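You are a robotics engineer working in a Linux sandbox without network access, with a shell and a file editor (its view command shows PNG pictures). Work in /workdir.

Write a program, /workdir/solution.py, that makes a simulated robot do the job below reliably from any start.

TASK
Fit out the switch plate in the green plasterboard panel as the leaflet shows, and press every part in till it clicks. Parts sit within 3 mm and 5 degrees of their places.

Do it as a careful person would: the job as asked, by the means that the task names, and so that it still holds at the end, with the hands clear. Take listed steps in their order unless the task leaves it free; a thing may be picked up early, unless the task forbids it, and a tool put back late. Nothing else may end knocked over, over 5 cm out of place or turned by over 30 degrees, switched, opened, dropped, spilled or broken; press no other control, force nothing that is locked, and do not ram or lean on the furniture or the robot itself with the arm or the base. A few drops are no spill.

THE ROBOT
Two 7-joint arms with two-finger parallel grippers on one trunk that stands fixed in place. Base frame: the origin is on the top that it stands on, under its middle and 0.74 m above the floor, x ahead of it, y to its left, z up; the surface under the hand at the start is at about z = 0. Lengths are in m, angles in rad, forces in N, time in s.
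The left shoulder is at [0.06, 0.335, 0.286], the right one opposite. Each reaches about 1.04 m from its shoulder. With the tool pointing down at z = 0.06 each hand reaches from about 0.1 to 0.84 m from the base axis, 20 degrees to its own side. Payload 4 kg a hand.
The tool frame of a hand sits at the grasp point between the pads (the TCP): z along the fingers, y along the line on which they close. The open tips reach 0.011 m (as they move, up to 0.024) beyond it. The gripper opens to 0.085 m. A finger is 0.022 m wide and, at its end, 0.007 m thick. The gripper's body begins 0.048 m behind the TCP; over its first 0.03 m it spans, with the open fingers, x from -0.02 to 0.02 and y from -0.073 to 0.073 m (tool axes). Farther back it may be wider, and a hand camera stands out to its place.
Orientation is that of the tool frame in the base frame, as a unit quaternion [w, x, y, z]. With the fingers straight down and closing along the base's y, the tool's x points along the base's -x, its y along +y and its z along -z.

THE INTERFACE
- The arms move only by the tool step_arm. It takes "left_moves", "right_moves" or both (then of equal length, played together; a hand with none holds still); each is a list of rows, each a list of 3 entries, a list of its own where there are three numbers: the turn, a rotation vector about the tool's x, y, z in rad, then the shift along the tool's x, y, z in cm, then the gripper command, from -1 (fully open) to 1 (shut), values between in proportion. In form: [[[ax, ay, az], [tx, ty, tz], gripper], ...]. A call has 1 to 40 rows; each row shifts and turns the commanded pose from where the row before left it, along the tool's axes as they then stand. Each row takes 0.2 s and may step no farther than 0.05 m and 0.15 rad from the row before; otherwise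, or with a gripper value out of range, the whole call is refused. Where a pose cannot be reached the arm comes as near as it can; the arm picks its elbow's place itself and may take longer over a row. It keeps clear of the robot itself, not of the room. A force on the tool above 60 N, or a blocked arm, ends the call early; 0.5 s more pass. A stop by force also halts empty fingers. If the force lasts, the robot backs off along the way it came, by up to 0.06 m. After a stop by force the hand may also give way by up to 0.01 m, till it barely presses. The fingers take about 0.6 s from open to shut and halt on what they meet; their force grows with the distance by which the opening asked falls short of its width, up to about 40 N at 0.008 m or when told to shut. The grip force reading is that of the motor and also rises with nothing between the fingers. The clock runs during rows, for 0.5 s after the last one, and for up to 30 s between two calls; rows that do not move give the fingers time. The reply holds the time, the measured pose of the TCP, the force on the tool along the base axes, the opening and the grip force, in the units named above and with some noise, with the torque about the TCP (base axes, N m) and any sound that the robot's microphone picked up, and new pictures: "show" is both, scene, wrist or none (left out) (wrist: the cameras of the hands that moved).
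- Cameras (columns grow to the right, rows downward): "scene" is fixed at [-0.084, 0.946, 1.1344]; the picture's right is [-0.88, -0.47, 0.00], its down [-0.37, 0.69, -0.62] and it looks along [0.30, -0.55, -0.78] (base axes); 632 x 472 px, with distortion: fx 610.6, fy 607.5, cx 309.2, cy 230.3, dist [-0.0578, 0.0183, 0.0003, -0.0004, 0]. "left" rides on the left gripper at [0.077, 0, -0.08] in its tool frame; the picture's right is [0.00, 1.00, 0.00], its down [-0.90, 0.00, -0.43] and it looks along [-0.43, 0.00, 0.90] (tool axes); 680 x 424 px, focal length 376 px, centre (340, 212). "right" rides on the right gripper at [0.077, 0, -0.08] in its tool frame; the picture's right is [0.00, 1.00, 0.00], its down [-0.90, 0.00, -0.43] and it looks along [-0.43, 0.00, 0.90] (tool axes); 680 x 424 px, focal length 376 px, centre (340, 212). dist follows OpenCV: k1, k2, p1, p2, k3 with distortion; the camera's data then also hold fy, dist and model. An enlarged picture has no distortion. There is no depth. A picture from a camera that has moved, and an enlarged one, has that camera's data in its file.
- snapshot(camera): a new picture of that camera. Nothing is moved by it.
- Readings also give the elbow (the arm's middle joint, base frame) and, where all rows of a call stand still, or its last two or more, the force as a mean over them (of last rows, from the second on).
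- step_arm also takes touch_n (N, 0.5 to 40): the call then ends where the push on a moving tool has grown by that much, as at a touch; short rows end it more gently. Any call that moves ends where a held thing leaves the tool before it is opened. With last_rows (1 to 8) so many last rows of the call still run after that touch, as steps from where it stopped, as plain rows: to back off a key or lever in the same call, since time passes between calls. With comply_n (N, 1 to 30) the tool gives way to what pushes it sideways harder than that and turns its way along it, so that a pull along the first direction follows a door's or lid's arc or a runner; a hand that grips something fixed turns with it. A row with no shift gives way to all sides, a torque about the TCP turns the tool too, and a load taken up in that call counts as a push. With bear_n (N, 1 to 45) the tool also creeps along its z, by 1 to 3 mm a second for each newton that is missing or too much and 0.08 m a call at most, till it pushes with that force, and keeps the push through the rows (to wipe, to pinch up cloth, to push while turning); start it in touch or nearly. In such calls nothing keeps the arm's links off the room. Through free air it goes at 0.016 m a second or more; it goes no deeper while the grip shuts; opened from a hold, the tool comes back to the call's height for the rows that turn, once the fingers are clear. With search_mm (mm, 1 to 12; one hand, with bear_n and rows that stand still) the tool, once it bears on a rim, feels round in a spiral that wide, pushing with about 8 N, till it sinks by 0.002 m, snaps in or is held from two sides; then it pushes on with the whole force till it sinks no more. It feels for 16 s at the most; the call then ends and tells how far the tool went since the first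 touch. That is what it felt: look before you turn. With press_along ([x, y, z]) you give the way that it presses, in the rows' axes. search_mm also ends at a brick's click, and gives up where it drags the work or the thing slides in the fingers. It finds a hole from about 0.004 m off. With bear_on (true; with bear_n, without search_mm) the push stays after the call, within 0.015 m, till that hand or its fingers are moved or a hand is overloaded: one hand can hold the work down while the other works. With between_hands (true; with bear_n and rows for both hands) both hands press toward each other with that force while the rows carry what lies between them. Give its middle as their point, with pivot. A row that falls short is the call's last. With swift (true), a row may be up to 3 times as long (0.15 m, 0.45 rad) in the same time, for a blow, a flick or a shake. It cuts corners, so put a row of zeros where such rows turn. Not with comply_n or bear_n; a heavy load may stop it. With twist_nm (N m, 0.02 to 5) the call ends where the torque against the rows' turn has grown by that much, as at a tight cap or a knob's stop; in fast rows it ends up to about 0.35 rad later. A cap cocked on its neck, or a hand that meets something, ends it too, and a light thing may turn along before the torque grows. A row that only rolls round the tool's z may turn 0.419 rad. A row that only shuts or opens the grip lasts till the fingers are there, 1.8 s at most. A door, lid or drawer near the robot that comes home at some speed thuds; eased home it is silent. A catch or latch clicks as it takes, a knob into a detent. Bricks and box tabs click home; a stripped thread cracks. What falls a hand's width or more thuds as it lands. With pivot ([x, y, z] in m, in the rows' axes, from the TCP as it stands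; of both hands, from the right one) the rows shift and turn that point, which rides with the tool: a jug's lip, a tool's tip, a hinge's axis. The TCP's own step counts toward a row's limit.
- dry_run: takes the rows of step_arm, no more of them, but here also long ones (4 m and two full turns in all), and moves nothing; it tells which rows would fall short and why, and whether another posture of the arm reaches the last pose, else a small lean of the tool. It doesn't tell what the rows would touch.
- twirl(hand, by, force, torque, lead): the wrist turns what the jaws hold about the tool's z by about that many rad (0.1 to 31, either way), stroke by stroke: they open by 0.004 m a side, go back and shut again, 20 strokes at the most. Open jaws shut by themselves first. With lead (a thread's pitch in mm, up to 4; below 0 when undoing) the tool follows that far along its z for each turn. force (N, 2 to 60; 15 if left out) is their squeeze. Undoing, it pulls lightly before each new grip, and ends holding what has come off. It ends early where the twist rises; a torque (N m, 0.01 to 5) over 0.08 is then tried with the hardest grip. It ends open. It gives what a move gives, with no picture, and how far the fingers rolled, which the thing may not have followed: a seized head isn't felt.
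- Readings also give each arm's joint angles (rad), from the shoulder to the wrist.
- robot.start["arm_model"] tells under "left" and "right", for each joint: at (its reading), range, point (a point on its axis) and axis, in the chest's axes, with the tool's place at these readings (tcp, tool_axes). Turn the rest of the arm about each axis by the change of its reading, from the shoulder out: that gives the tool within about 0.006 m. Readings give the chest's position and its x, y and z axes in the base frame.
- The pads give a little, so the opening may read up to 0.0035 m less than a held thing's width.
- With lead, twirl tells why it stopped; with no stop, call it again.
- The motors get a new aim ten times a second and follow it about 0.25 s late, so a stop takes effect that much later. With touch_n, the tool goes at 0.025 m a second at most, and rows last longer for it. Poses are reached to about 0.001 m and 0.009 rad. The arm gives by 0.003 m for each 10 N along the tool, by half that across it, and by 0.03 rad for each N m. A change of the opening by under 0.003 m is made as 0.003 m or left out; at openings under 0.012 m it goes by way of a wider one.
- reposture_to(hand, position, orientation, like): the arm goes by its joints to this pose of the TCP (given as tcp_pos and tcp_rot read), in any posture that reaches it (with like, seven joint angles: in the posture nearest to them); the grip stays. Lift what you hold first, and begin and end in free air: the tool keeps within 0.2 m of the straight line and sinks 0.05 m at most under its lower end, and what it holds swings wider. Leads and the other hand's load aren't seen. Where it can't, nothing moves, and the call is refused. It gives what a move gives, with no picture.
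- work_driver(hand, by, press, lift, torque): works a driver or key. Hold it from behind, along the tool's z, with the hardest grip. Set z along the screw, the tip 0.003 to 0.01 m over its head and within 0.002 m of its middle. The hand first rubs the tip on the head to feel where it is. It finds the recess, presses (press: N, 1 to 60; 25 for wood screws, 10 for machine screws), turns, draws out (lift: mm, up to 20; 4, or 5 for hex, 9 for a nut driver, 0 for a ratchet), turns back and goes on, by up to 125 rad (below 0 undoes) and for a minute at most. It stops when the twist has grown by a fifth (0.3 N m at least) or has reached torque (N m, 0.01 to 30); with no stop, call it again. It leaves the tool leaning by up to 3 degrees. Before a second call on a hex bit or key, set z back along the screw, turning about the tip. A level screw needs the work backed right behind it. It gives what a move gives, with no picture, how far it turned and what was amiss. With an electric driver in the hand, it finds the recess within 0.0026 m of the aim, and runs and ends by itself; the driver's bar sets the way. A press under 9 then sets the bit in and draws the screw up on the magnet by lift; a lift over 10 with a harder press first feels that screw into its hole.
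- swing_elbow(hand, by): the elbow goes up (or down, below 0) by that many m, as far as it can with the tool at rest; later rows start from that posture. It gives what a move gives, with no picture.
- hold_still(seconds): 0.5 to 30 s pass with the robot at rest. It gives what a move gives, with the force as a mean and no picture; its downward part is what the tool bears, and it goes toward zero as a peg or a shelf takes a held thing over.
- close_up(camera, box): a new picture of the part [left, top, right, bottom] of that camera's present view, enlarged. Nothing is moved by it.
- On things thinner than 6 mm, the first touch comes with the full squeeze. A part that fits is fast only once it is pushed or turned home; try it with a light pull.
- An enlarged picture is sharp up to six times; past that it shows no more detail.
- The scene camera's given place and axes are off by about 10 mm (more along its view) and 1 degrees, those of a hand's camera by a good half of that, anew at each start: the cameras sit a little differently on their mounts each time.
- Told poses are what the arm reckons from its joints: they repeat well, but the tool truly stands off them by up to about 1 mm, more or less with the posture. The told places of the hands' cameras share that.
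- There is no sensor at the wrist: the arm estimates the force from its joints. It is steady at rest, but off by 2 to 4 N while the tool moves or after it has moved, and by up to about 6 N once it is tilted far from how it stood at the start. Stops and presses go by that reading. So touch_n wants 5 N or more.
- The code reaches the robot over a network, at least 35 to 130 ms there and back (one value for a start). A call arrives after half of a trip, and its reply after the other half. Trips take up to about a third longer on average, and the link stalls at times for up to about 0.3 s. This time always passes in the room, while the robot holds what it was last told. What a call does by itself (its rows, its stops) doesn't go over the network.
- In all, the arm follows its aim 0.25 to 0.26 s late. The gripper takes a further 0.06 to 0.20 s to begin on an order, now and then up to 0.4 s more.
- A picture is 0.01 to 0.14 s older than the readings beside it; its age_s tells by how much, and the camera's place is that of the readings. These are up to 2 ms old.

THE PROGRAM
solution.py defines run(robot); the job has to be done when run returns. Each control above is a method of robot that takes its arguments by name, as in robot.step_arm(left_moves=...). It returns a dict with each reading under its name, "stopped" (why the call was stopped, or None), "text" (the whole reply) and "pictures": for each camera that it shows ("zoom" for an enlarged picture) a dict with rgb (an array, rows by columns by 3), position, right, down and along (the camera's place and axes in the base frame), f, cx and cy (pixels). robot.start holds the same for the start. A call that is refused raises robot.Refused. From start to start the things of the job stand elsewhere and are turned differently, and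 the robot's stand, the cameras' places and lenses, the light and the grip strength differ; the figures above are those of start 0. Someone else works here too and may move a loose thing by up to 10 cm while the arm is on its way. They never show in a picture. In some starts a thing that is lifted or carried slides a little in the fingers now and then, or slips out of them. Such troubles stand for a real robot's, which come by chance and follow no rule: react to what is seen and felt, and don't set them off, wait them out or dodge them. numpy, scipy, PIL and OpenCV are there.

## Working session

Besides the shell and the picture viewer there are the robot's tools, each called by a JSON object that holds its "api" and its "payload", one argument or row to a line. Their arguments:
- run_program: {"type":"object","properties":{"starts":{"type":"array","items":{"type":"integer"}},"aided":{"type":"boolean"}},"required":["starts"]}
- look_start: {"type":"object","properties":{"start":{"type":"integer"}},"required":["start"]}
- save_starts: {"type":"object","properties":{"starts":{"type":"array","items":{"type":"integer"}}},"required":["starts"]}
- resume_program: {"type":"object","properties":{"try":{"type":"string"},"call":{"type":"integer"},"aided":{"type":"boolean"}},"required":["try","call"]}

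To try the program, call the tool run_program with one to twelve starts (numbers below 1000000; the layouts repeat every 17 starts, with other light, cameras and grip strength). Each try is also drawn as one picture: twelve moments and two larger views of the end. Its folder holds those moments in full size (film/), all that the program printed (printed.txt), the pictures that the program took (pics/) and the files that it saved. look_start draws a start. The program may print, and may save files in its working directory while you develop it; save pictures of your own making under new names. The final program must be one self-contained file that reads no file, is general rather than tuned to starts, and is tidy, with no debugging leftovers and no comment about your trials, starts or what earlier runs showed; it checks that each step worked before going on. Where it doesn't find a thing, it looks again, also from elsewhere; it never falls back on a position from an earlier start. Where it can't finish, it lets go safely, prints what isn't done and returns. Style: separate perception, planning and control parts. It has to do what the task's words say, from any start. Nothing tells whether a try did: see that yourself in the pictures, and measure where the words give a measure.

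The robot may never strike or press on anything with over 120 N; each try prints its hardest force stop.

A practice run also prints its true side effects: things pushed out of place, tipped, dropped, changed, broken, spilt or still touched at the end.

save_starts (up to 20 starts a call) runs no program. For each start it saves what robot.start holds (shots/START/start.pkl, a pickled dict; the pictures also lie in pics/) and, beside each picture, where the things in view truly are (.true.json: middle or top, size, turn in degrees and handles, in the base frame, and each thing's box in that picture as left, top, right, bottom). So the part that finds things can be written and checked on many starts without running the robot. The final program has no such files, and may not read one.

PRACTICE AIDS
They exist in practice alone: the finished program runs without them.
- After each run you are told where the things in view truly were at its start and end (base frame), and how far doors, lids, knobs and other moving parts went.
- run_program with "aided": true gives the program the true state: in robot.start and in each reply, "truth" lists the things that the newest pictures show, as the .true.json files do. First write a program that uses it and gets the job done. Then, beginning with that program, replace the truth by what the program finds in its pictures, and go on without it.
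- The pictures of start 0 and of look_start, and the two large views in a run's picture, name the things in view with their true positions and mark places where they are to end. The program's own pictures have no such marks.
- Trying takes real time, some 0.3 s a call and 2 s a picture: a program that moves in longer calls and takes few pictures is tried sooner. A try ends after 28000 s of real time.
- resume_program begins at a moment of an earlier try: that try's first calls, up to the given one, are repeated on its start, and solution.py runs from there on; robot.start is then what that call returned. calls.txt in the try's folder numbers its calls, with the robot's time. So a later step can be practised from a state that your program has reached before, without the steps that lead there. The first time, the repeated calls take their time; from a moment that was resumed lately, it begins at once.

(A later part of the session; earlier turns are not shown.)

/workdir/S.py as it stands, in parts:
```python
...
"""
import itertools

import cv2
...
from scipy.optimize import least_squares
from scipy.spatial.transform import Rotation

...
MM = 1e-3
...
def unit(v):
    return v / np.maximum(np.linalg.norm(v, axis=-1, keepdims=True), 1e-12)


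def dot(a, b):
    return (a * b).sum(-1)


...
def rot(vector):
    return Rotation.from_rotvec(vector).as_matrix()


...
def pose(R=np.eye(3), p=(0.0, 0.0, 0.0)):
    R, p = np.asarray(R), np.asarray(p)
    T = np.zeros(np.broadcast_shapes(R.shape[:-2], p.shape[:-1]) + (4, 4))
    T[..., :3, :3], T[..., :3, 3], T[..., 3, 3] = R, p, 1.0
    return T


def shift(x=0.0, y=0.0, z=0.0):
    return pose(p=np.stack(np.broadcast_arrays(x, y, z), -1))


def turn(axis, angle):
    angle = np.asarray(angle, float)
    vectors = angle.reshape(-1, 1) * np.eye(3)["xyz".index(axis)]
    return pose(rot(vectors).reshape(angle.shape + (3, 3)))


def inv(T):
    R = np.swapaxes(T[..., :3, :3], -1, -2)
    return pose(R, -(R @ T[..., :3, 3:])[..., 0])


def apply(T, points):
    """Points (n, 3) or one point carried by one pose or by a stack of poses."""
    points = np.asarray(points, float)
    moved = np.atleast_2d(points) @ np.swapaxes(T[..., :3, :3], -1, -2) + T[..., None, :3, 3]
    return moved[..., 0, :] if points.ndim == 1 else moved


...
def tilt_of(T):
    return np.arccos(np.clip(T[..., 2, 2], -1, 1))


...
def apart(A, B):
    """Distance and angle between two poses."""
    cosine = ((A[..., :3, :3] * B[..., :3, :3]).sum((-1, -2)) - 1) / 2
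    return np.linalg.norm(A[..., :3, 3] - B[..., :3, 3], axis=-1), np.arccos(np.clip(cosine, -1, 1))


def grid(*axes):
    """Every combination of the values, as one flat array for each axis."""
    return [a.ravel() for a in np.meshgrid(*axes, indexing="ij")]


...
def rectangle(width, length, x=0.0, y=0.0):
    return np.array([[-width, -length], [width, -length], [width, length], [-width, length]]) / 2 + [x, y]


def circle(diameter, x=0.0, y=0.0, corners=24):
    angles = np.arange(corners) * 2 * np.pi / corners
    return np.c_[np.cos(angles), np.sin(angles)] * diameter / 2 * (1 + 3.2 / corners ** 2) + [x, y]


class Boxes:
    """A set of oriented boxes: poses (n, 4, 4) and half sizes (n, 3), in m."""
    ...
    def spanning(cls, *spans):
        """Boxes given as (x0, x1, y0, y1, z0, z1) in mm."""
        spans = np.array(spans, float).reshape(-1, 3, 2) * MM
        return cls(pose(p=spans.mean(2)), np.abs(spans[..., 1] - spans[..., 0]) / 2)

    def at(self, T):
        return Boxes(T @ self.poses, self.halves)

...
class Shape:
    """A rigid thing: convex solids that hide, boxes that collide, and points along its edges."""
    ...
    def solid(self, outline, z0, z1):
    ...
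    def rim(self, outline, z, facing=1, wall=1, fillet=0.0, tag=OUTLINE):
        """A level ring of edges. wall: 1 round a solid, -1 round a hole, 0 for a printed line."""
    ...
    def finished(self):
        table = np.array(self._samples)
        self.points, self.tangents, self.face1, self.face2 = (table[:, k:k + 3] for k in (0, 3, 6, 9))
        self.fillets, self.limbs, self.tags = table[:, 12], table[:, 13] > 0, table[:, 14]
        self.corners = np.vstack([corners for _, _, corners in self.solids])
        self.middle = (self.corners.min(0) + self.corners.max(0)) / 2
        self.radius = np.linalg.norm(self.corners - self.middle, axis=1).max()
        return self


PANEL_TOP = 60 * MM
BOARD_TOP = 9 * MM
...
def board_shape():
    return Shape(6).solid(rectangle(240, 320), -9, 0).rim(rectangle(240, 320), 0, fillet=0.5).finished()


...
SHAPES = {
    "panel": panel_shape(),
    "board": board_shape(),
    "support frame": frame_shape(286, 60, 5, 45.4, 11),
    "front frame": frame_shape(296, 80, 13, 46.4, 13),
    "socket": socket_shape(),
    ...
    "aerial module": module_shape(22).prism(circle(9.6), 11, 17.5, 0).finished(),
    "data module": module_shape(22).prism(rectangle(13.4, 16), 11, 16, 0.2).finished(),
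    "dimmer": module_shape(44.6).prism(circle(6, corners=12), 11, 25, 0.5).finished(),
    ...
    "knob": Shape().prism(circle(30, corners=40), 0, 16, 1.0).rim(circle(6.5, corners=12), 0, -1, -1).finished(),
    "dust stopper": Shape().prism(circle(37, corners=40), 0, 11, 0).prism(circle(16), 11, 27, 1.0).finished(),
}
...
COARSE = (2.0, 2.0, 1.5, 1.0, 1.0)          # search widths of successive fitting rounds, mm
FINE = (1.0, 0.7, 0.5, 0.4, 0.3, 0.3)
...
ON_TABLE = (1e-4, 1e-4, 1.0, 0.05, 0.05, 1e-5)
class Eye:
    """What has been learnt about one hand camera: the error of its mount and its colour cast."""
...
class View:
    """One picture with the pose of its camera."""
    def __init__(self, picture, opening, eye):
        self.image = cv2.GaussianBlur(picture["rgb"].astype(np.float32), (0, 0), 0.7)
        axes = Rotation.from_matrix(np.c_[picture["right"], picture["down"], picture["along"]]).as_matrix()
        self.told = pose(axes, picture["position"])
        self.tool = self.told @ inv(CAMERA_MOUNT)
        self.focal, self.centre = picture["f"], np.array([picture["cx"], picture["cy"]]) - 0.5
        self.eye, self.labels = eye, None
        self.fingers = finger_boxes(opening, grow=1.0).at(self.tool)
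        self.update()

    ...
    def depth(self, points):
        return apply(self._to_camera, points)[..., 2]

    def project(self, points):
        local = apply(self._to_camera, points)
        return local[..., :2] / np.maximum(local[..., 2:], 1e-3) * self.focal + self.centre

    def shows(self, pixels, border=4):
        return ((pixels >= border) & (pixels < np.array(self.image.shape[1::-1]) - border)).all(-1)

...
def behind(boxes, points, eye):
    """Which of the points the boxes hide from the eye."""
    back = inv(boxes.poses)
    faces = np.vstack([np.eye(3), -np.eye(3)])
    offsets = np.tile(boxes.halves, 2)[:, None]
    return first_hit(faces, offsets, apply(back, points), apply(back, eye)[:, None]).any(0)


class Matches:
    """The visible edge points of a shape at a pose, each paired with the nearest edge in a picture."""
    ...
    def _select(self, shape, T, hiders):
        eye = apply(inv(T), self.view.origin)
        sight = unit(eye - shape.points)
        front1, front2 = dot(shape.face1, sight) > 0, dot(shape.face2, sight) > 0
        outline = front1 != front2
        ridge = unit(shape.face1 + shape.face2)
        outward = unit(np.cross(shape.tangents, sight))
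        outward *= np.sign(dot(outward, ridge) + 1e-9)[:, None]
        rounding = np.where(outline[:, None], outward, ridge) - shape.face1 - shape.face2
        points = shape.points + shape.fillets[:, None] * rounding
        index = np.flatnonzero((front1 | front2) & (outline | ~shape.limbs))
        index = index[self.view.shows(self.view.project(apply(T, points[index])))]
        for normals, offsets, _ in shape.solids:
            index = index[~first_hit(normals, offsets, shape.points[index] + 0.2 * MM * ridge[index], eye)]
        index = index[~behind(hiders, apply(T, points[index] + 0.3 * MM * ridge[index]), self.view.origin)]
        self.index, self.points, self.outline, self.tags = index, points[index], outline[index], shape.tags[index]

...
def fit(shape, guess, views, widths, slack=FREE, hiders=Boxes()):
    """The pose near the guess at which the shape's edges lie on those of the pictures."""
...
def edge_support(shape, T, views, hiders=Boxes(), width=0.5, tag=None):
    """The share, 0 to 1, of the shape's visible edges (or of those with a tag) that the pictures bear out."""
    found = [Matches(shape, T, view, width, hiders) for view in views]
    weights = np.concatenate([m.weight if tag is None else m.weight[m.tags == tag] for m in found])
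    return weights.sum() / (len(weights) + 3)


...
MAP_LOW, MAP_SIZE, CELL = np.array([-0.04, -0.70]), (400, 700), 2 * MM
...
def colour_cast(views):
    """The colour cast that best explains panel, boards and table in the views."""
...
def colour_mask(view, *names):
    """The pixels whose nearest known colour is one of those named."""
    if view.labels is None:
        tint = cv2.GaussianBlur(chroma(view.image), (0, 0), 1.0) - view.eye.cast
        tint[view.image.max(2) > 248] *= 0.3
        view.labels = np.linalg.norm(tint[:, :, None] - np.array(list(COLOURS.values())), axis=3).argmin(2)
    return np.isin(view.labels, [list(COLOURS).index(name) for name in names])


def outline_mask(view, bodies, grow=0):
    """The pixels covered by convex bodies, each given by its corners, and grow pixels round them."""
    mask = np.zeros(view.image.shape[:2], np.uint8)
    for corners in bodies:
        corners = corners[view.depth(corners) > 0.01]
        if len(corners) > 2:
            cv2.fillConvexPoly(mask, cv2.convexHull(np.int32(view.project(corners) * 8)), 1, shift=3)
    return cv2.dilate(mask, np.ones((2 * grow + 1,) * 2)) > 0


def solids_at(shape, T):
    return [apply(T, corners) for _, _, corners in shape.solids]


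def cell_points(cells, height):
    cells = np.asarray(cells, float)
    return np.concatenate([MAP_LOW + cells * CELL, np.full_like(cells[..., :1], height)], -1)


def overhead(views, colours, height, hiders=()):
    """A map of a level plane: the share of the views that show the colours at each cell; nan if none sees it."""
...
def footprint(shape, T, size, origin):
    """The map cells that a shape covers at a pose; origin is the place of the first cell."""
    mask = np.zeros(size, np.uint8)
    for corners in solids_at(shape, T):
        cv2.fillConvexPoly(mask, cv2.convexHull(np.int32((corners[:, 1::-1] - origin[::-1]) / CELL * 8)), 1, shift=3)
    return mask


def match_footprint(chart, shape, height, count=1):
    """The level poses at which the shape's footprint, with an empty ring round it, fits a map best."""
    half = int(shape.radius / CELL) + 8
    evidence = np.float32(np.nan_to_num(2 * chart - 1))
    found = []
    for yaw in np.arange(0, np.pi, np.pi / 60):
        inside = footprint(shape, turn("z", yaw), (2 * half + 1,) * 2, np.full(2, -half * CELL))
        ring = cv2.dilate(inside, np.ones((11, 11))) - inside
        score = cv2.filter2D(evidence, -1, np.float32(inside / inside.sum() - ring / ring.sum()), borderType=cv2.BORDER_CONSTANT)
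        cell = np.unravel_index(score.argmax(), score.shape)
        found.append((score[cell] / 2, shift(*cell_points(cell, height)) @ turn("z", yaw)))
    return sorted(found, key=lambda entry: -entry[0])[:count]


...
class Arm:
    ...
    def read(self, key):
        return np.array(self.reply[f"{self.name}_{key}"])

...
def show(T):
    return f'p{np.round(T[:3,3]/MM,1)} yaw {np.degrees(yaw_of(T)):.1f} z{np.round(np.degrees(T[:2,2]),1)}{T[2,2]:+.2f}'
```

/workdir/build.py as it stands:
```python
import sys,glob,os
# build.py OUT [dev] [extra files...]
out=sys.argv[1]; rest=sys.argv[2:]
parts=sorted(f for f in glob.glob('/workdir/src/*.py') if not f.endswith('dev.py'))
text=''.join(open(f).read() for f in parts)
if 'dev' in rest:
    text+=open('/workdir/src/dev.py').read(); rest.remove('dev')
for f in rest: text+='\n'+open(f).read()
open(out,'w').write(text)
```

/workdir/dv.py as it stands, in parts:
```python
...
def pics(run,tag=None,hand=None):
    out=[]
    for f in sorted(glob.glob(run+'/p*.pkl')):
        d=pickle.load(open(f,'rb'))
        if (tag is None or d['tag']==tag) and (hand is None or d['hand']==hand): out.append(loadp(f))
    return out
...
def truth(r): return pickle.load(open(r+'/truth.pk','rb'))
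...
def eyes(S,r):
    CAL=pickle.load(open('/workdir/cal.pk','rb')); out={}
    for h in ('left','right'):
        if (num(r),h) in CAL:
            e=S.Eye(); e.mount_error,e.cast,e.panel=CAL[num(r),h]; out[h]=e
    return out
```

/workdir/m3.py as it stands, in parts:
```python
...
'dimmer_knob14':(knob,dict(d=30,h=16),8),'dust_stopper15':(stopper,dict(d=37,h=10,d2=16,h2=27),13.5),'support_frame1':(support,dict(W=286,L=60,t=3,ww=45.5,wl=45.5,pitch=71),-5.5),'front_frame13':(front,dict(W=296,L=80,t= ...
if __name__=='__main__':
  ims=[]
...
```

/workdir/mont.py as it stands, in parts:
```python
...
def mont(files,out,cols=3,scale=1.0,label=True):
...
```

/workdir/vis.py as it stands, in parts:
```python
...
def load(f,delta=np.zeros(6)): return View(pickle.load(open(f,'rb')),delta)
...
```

View /workdir/v/a.jpg

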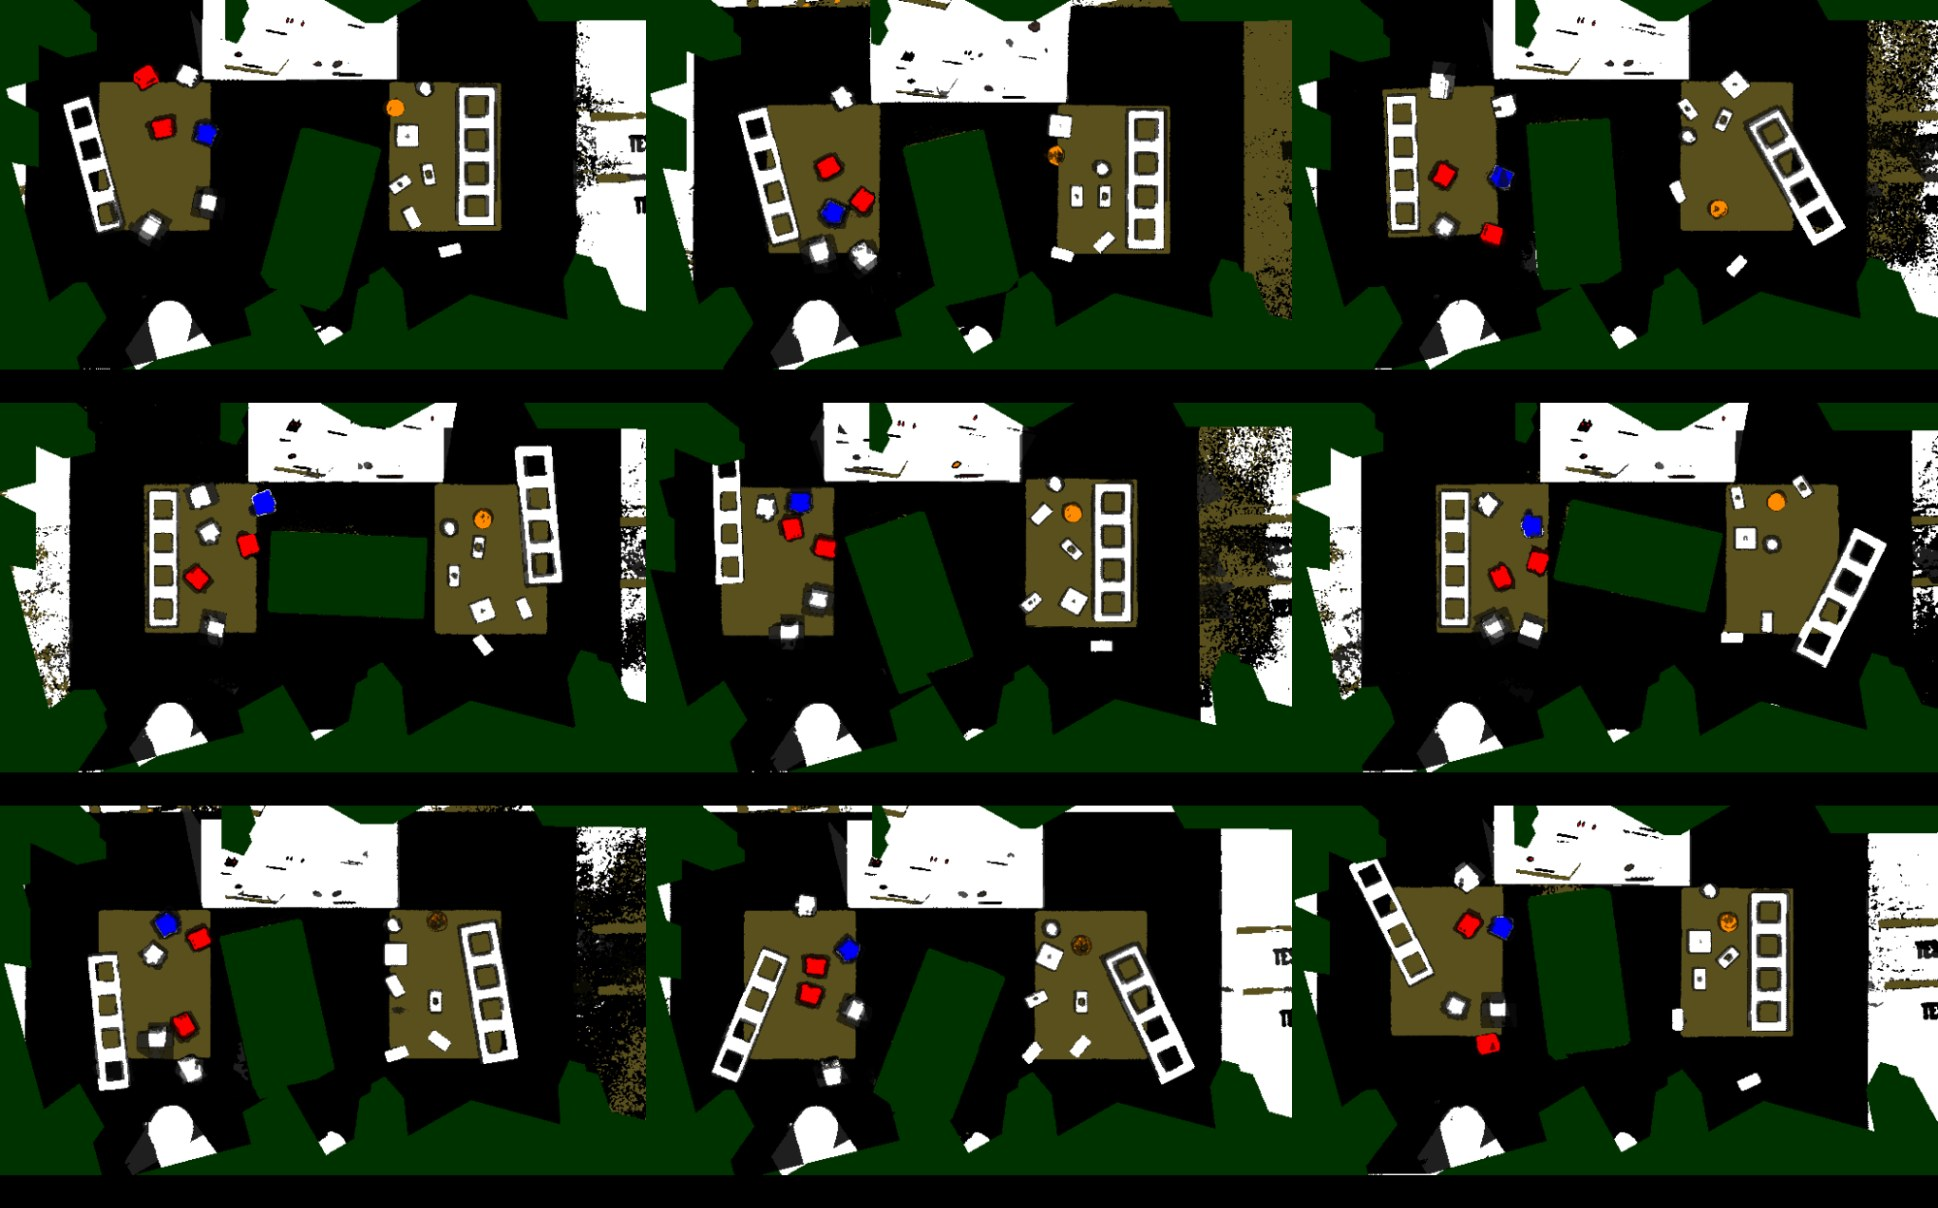

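```bash
cd /workdir && python3 - <<'E'
p='/workdir/src/c2_colours.py'; s=open(p).read()
s=s.replace("        tint[view.image.max(2) > 248] *= 0.3\n","")
s=s.replace('''def outline_mask(''','''def silhouette(view, *colours):
    """A copy of the view that shows nothing but the outline of what has these colours."""
    plain = copy.copy(view)
    mask = cv2.morphologyEx(np.float32(colour_mask(view, *colours)), cv2.MORPH_OPEN, np.ones((3, 3)))
    plain.image, plain.outline_only = np.dstack([cv2.GaussianBlur(100 * mask, (0, 0), 1)] * 3), True
    return plain


def outline_mask(''')
s=s[:s.index("def match_footprint")]+'''def match_footprint(chart, shape, height, yaws=np.arange(0, np.pi, np.pi / 60)):
    """The level pose at which the shape's footprint, with an empty ring round it, fits a map best."""
    half = int(shape.radius / CELL) + 8
    evidence = np.float32(np.nan_to_num(2 * chart - 1))
    found = []
    for yaw in yaws:
        inside = footprint(shape, turn("z", yaw), (2 * half + 1,) * 2, np.full(2, -half * CELL))
        ring = cv2.dilate(inside, np.ones((11, 11))) - inside
        template = np.float32(inside / inside.sum() - 0.5 * ring / ring.sum())
        score = cv2.filter2D(evidence, -1, template, borderType=cv2.BORDER_CONSTANT)
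        found.append((score.max(), yaw, np.unravel_index(score.argmax(), score.shape)))
    _, yaw, cell = max(found)
    return shift(*cell_points(cell, height)) @ turn("z", yaw)
'''
open(p,'w').write(s)
p='/workdir/src/c1_edges.py'; s=open(p).read()
s=s.replace("self.eye, self.labels = eye, None","self.eye, self.labels, self.outline_only = eye, None, False")
s=s.replace("(outline | ~shape.limbs))","(outline | ~(shape.limbs | self.view.outline_only)))")
open(p,'w').write(s)
p='/workdir/src/a_geometry.py'; s=open(p).read()
s=s.replace("import itertools\n","import copy\nimport itertools\n")
open(p,'w').write(s)
p='/workdir/src/b_shapes.py'; s=open(p).read()
s=s.replace('''rectangle(240, 320), -9, 0).rim(rectangle(240, 320), 0, fillet=0.5).finished()
''','''rectangle(320, 240), -9, 0).rim(rectangle(320, 240), 0, fillet=0.5).finished()


def leaflet_shape():
    """The strip behind the leaflet's foot, which lies along y; its boxes are those of the leaning sheet."""
    shape = Shape(6).solid(rectangle(60, 420, 30), 0, 1).rim(rectangle(60, 420, 30), 0).finished()
    shape.boxes = Boxes.spanning(-2, 120, -214, 214, 0, 290).at(turn("y", 0.35))
    return shape
''')
s=s.replace('''    "board": board_shape(),
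''','''    "board": board_shape(),
    "leaflet": leaflet_shape(),
''')
open(p,'w').write(s)
E
cat > src/c3_search.py <<'E'


# ======================================================================================
# Perception: finding things
# ======================================================================================

PALE = ("grey", "green")
PART_COLOURS = {"switch": ("red",), "data module": ("blue",), "dust stopper": ("orange",)}
WIDE = (10.0, 7.0, 5.0, 3.0, 2.0)


def colours_of(kind):
    return PART_COLOURS.get(kind, PALE)


def stripe_share(views, T):
    """How much of the place of the panel's stripe is red in the views."""
    along = np.linspace(-0.05, 0.05, 21)
    points, shown = apply(T, np.c_[along, np.full(21, -0.07), 0 * along]), []
    for view in views:
        pixels = view.project(points)
        columns, rows = np.int32(pixels[view.shows(pixels) & ~behind(view.fingers, points, view.origin)] + 0.5).T
        shown += list(colour_mask(view, "red")[rows, columns])
    return np.sum(shown) / (len(shown) + 3)


def find_panel(views, slack=ON_TABLE):
    """The pose of the panel's top, or None."""
    shape = SHAPES["panel"]
    T = match_footprint(overhead(views, ("green",), PANEL_TOP), shape, PANEL_TOP)
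    T = fit(shape, T, [silhouette(view, "green") for view in views], WIDE, slack)
    T = max((T, T @ turn("z", np.pi)), key=lambda guess: stripe_share(views, guess))
    T = fit(shape, T, views, COARSE + FINE[:3], slack)
    return T if stripe_share(views, T) > 0.4 and edge_support(shape, T, views, width=1.0) > 0.55 else None


def find_board(views, side, hiders):
    chart = overhead(views, ("wood",), BOARD_TOP, hiders) - 0.5 * overhead(views, ("table",), BOARD_TOP, hiders)
    chart = np.clip(chart + 0.5, 0, 1)
    across = side * cell_points(np.c_[np.zeros(MAP_SIZE[1]), np.arange(MAP_SIZE[1])], 0)[:, 1]
    chart[:, (across < 0) | (across > 0.56)] = 0
    T = match_footprint(chart, SHAPES["board"], BOARD_TOP)
    return fit(SHAPES["board"], T, views, (4.0, 3.0, 2.0, 1.0, 1.0), ON_TABLE)


def find_leaflet(views, hiders):
    chart = overhead(views, PALE, 0.0, hiders)
    chart[:int((0.45 - MAP_LOW[0]) / CELL)] = 0
    return match_footprint(chart, SHAPES["leaflet"], 0.0, np.linspace(-0.5, 0.5, 21))


def find_frame(kind, views, chart):
    """Score and pose of a frame, from the map of pale things."""
    shape = SHAPES[kind]
    guess = match_footprint(chart, shape, BOARD_TOP - shape.corners[:, 2].min())
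    rough = fit(shape, guess, [silhouette(view, *PALE) for view in views], WIDE[2:] + (2.0, 2.0), (0.1, 0.1, 0.1, 0.02, 0.02, 0.01))
    poses = [fit(shape, rough @ turn("x", roll), views, COARSE + FINE) for roll in (0.0, -0.12, 0.12)]
    return max(((edge_support(shape, T, views), T) for T in poses), key=lambda entry: entry[0])


def find_spots(chart, taken):
    """The middles of the blobs in a map that are as large as a small part and not on taken cells."""
    mask = cv2.morphologyEx(np.uint8((np.nan_to_num(chart) > 0.7) & ~taken), cv2.MORPH_OPEN, np.ones((4, 4)))
    _, _, stats, middles = cv2.connectedComponentsWithStats(mask)
    return [cell_points(middle[::-1], BOARD_TOP + 5 * MM) for middle, (_, _, width, length, area) in zip(middles, stats)
            if area * CELL ** 2 > 250e-6 and max(width, length) * CELL < 0.12]


def sample_orientations(count=300, spins=15):
    """Orientations spread evenly, given that every part looks the same after half a turn about its z."""
    k, spin = grid(np.arange(count), np.arange(spins) * np.pi / spins)
    return (turn("z", k * 2.399963) @ turn("y", np.arccos(1 - (2 * k + 1) / count)) @ turn("z", spin))[:, :3, :3]


ORIENTATIONS = sample_orientations()


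def tangent_planes(view, point, colours, unknown):
    """Planes through the camera that touch the blob at a point: their outward normals and offsets."""
    scale = view.focal / view.depth(point)
    centre = view.project(point)
    columns, rows = np.meshgrid(*map(np.arange, view.image.shape[1::-1]))
    distance = np.hypot(columns - centre[0], rows - centre[1]) / scale
    unsure = outline_mask(view, [*view.fingers.corners(), *unknown], int(1.5 * MM * scale) + 1) | (distance > 0.055)
    unsure[[0, -1]], unsure[:, [0, -1]] = True, True
    size = max(int(2.5 * MM * scale), 2)
    mask = cv2.morphologyEx(np.uint8(colour_mask(view, *colours) & ~unsure), cv2.MORPH_OPEN, np.ones((size | 1,) * 2))
    count, labels = cv2.connectedComponents(mask)
    nearness = np.bincount(labels.ravel(), np.exp(-(distance.ravel() / 0.015) ** 2), count)
    if count < 2 or nearness[1:].max() < (6 * MM * scale) ** 2:
        return np.zeros((0, 3)), np.zeros(0)
    blob = np.argwhere(labels == 1 + nearness[1:].argmax())[:, ::-1]
    hull = cv2.convexHull(blob)[:, 0]
    directions = unit(circle(2.0, corners=32))
    touching = hull[(hull @ directions.T).argmax(0)]
    sure = ~cv2.dilate(np.uint8(unsure), np.ones((size + 5,) * 2)).astype(bool)[touching[:, 1], touching[:, 0]]
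    normals = unit(np.c_[directions, -dot(directions, touching - view.centre) / view.focal])[sure] @ view.camera[:3, :3].T
    return normals, normals @ view.origin


def outline_guesses(shape, normals, offsets, point, count=8):
    """Misfits and poses at which the shape best fills out the tangent planes, in unlike orientations."""
    corners = shape.corners[ConvexHull(shape.corners).vertices] - shape.middle
    solver = np.linalg.inv(normals.T @ normals + 1e-3 * np.eye(3)) @ normals.T

    def placed(R):
        gaps = offsets - normals @ point - (np.float32(normals @ R) @ np.float32(corners.T)).max(2)
        shifts = gaps @ solver.T
        return np.abs(gaps - shifts @ normals.T).mean(1), point + shifts

    steps = rot(np.c_[tuple(grid(*[(0, -1, 1)] * 3))] * 1.0 * 0.01)
    pool = ORIENTATIONS[np.argsort(placed(ORIENTATIONS)[0])]
    guesses = []
    while len(guesses) < count and len(pool):
        R = pool[0]
        for size in (8, 6, 4, 2, 2, 1):
            near = R @ np.linalg.matrix_power(steps, size)
            misfits, middles = placed(near)
            R, misfit, middle = near[misfits.argmin()], misfits.min(), middles[misfits.argmin()]
        guesses.append((misfit, pose(R, middle - R @ shape.middle)))
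        for used in (pool[0], R):
            pool = pool[(pool[:, :, 2] @ used[:, 2] < 0.9) | (np.abs(pool[:, :, 0] @ used[:, 0]) < 0.85) & (not shape.round)]
    return guesses


def evidence(kind, T, views, hiders):
    """How well a pose explains the pictures: borne-out edges count for it; missing edges and colour against."""
    shape, total = SHAPES[kind], 0.0
    for view in views:
        total += (Matches(shape, T, view, 0.4, hiders).weight - 0.3).sum() * shape.spacing
        covered = outline_mask(view, solids_at(shape, T)) & ~outline_mask(view, (hiders + view.fingers).corners())
        pixel = view.depth(T[:3, 3]) / view.focal / MM
        total -= 0.3 * (covered & ~colour_mask(view, *colours_of(kind))).sum() * pixel ** 2
    return total / len(views)


def identify(kinds, point, views, unknown, hiders):
    """Kind and pose of the small part at a point, best first, as (evidence, kind, pose)."""
    planes = [tangent_planes(view, point, colours_of(kinds[0]), unknown) for view in views]
    if sum(len(offsets) >= 12 for _, offsets in planes) < 2:
        return []
    normals, offsets = map(np.concatenate, zip(*planes))
    guesses = [(misfit, kind, T) for kind in kinds for misfit, T in outline_guesses(SHAPES[kind], normals, offsets, point)]
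    guesses.sort(key=lambda guess: guess[0])
    found = []
    for misfit, kind, T in guesses[:20]:
        if misfit < 2 * guesses[0][0] + 0.6 * MM:
            T = fit(SHAPES[kind], T, views, COARSE[2:] + FINE[1:], hiders=hiders)
            found.append((evidence(kind, T, views, hiders), kind, T))
    return sorted(found, key=lambda entry: -entry[0])
E
python3 - <<'E'
p='/workdir/src/a_geometry.py'; s=open(p).read()
s=s.replace("from scipy.spatial.transform","from scipy.spatial import ConvexHull\nfrom scipy.spatial.transform")
open(p,'w').write(s)
p='/workdir/src/b_shapes.py'; s=open(p).read()
s=s.replace("        self.radius = np.linalg.norm(self.corners - self.middle, axis=1).max()\n","        self.radius = np.linalg.norm(self.corners - self.middle, axis=1).max()\n        self.round = all(len(offsets) > 6 for _, offsets, _ in self.solids)\n")
open(p,'w').write(s)
E
python3 build.py S.py dev
cat > /tmp/t4.py <<'E'
import sys; sys.path.insert(0,'/workdir')
import S; from S import *; from dv import *
from multiprocessing import Pool
def one(r):
    E=eyes(S,r); t=time.time(); out=[]; W={}
    if len(E)<2: return '',None
    V={h:[View(d,d['opening'],E[h]) for d in pics(r,'survey',h)] for h in E}; vs=V['left']+V['right']
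    for h in E: E[h].cast=colour_cast(V[h])
    tr=truth(r); P=E['left'].panel
    e=Eye(); e.cast=E['left'].cast
    ps=[find_panel([View(d,d['opening'],e)],(0.03,0.03,0.1,0.05,0.05,0.05)) for d in pics(r,'cal','left')]
    out.append(f"{num(r)} panel {[None if p is None else int(apart(p,P)[0]/MM) for p in ps]}")
    hid=solids_at(SHAPES['panel'],P)
    W['leaflet']=L=find_leaflet(vs,hid); out.append('leaf '+show(L)[:32])
    taken=footprint(SHAPES['panel'],P,MAP_SIZE,MAP_LOW)
    for h,side,kind in (('left',1,'support frame'),('right',-1,'front frame')):
        W['board',h]=B=find_board(V[h],side,hid); out.append(f"\n   board {show(B)[:32]} {edge_support(SHAPES['board'],B,V[h],width=1):.2f}")
        s,T=find_frame(kind,V[h],overhead(V[h],PALE,BOARD_TOP,hid)); q=[q for q in tr if q['name']==kind][0]; W[kind]=T
        out.append(f"frame {s:.2f} {np.round((apply(T,SHAPES[kind].middle)-q['centre'])/MM)} {np.degrees(tilt_of(T)):.1f}/{q['tilt']}")
    return ' '.join(out)+f' t{time.time()-t:.0f}',(num(r),W)
if __name__=='__main__':
    cv2.setNumThreads(1); A={}
    for o,w in Pool(2).imap(one,GATHER):
        print(o)
        if w: A[w[0]]=w[1]
    pickle.dump(A,open('/workdir/big.pk','wb'))
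E
OMP_NUM_THREADS=1 OPENBLAS_NUM_THREADS=1 python3 /tmp/t4.py
```

```text
17 panel [7, 7, 7, 7, 7] leaf p[588.  50.   0.] yaw 0.0 z[0. 0 
   board p[419.1 363.7   9. ] yaw -0.3 z[ 0.52 frame 0.60 [-0. -2.  4.] 8.5/7 
   board p[ 419.  -266.1    9. ] yaw 0.0  0.88 frame 0.60 [-1. -0. -0.] 1.5/0 t9
18 panel [11, 10, 11, 10, None] leaf p[538.  -2.   0.] yaw 0.0 z[0. 0 
   board p[369.7 313.7   9. ] yaw -0.0 z[ 0.59 frame 0.68 [-0. -1.  1.] 0.4/0 
   board p[ 369.3 -315.9    9. ] yaw -0.1 0.77 frame 0.63 [-0. -0. -1.] 1.1/0 t9
19 panel [9, 9, 9, 8, 9, 9] leaf p[590.  52.   0.] yaw 0.0 z[0. 0 
   board p[407.8 376.7   9. ] yaw 2.0 z[- 0.73 frame 0.86 [ 0. -0.  3.] 0.5/0 
   board p[ 419.6 -265.1    9. ] yaw -0.1 0.72 frame 0.72 [-1.  1. -0.] 5.2/5 t10
20 panel [12, 12, 13, 12, 12, 13] leaf p[590. -50.   0.] yaw 0.0 z[0. 0 
   board p[420.6 264.8   9. ] yaw 0.2 z[- 0.68 frame 0.72 [ 0. -0.  1.] 0.2/0 
   board p[ 418.8 -365.4    9. ] yaw -0.0 0.83 frame 0.62 [-0. -0.  0.] 6.8/6 t10
21 panel [8, 8, 9, 8, 9, 9] leaf p[592. 102.   0.] yaw 0.0 z[0. 0 
   board p[414.6 413.1   9. ] yaw -0.2 z[ 0.52 frame 0.54 [0. 0. 2.] 10.6/10 
   board p[ 432.7 -244.8    9. ] yaw -0.1 0.66 frame 0.58 [ 1. -0. -2.] 0.3/0 t10
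22 panel [11, 11, 11, 11, 11] leaf p[590. -50.   0.] yaw 0.0 z[0. 0 
   board p[420.5 265.6   9. ] yaw 0.0 z[- 0.75 frame 0.79 [0. 1. 2.] 0.3/0 
   board p[ 419.1 -364.4    9. ] yaw 0.1  0.81 frame 0.67 [-1.  1. -0.] 5.2/5 t8
23 panel [7, 7, 7, 7, 7, 7] leaf p[540.  50.   0.] yaw 0.0 z[0. 0 
   board p[370.5 363.3   9. ] yaw 0.2 z[- 0.69 frame 0.75 [ 0. -2.  2.] 0.5/0 
   board p[ 370.5 -266.1    9. ] yaw -0.1 0.61 frame 0.66 [ 1. -1. -1.] 1.6/0 t11
24 panel [5, 5, 5, 5, 5] leaf p[538.  52.   0.] yaw 0.0 z[0. 0 
   board p[369.6 365.    9. ] yaw 0.0 z[- 0.69 frame 0.87 [-1.  0.  3.] 0.2/0 
   board p[ 369.2 -265.6    9. ] yaw 0.1  0.77 frame 0.73 [-0.  0.  0.] 5.7/5 t10

26 panel [9, 8, 9, 8, 8, 8] leaf p[592.  50.   0.] yaw 0.0 z[0. 0 
   board p[420.6 363.6   9. ] yaw 0.0 z[- 0.68 frame 0.80 [ 1. -1.  2.] 0.3/0 
   board p[ 418.4 -266.6    9. ] yaw 0.0  0.89 frame 0.67 [-1. -1.  1.] 2.2/0 t11
27 panel [3, 3, 3, 4, 3] leaf p[590.   0.   0.] yaw 0.0 z[0. 0 
   board p[419.8 315.    9. ] yaw -0.2 z[ 0.86 frame 0.77 [-0.  0.  2.] 0.3/0 
   board p[ 419.2 -315.1    9. ] yaw 0.2  0.66 frame 0.62 [-0.  0. -2.] 5.9/5 t10
28 panel [4, 4, 4, 4, 4] leaf p[590.   0.   0.] yaw 0.0 z[0. 0 
   board p[407.8 312.9   9. ] yaw -1.3 z[ 0.71 frame 0.78 [-0.  1.  3.] 10.6/11 
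   board p[ 420.1 -316.2    9. ] yaw -0.2 0.74 frame 0.64 [ 0. -1. -1.] 0.7/0 t9
29 panel [11, 10, 11, 11, 10] leaf p[590.  50.   0.] yaw 0.0 z[0. 0 
   board p[401.9 379.    9. ] yaw -1.4 z[ 0.66 frame 0.73 [-1. -0.  2.] 0.4/0 
   board p[ 412.1 -268.     9. ] yaw 3.7  0.69 frame 0.66 [ 0. -1. -1.] 0.4/0 t9
30 panel [5, 5, 5, 5, 5, 5] leaf p[590.  50.   0.] yaw 0.0 z[0. 0 
   board p[416.5 365.6   9. ] yaw -0.1 z[ 0.73 frame 0.73 [-0.  1.  3.] 6.8/8 
   board p[ 406.5 -295.     9. ] yaw 4.5  0.90 frame 0.73 [ 1.  1. -1.] 1.3/0 t11
31 panel [5, 5, 5, 5, 5, 5] leaf p[590.  52.   0.] yaw 0.0 z[0. 0 
   board p[419.3 365.4   9. ] yaw 0.1 z[- 0.64 frame 0.75 [-1.  1.  3.] 7.0/7 
   board p[ 417.4 -264.2    9. ] yaw 0.2  0.50 frame 0.56 [-1.  2. -1.] 4.9/0 t11
32 panel [14, 14, 15, None, 14, 14] leaf p[590. -50.   0.] yaw 0.0 z[0. 0 
   board p[420.1 265.8   9. ] yaw 0.1 z[- 0.73 frame 0.74 [0. 1. 2.] 0.3/0 
   board p[ 418.8 -364.4    9. ] yaw -0.0 0.82 frame 0.65 [-1.  1. -1.] 1.1/0 t11
33 panel [7, 7, 7, 7, 7] leaf p[540.   2.   0.] yaw 0.0 z[0. 0 
   board p[370.2 315.3   9. ] yaw -0.1 z[ 0.66 frame 0.69 [1. 0. 2.] 6.0/5 
   board p[ 369.7 -315.2    9. ] yaw 0.1  0.82 frame 0.68 [ 0.  1. -1.] 1.6/0 t9
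```

```bash
cd /workdir && cat > /tmp/t5.py <<'E'
import sys; sys.path.insert(0,'/workdir')
import S; from S import *; from dv import *
A=pickle.load(open('/workdir/big.pk','rb')); ims=[]
for n,h,kind in ((19,'left','support frame'),(31,'right','front frame'),(26,'right','front frame')):
    r=[g for g in GATHER if num(g)==n][0]; E=eyes(S,r)
    vs=[View(d,d['opening'],E[h]) for d in pics(r,kind,h)]
    T=fit(SHAPES[kind],A[n][kind],vs,COARSE+FINE); print(show(T),edge_support(SHAPES[kind],T,vs))
    for v in vs:
        import copy; w=copy.copy(v); c=v.project(apply(T,[0.09,0,0])); k=3
        M=np.array([[k,0,340-k*c[0]],[0,k,212-k*c[1]]]); w.image=cv2.warpAffine(v.image,M,(680,424),flags=cv2.INTER_CUBIC); w.focal=v.focal*k; w.centre=M[:,:2]@v.centre+M[:,2]
        im=(np.clip(w.image[:,:,::-1]/255,0,1)**0.6*255).astype(np.uint8).copy()
        m=Matches(SHAPES[kind],T,v,0.5)
        for u,wt in zip(m.pixels@M[:,:2].T+M[:,2],m.weight): cv2.circle(im,tuple(np.int32(u*16)),20,(0,255,0) if wt>.3 else (255,0,255),-1,cv2.LINE_AA,4)
        ims.append(im)
mont(ims,'/workdir/v/a.jpg',2,1.0)
E
python3 /tmp/t5.py
```

```text
p[404.9 456.7  20. ] yaw 1.9 z[-0. -0.]+1.00 0.853886387169987
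p[ 432.5 -364.8   22.2] yaw 165.1 z[-0.2 -0.3]+1.00 0.6233506876591116
p[ 418.9 -333.4   20.9] yaw 0.0 z[0.3 0.9]+1.00 0.6779229498278835
```

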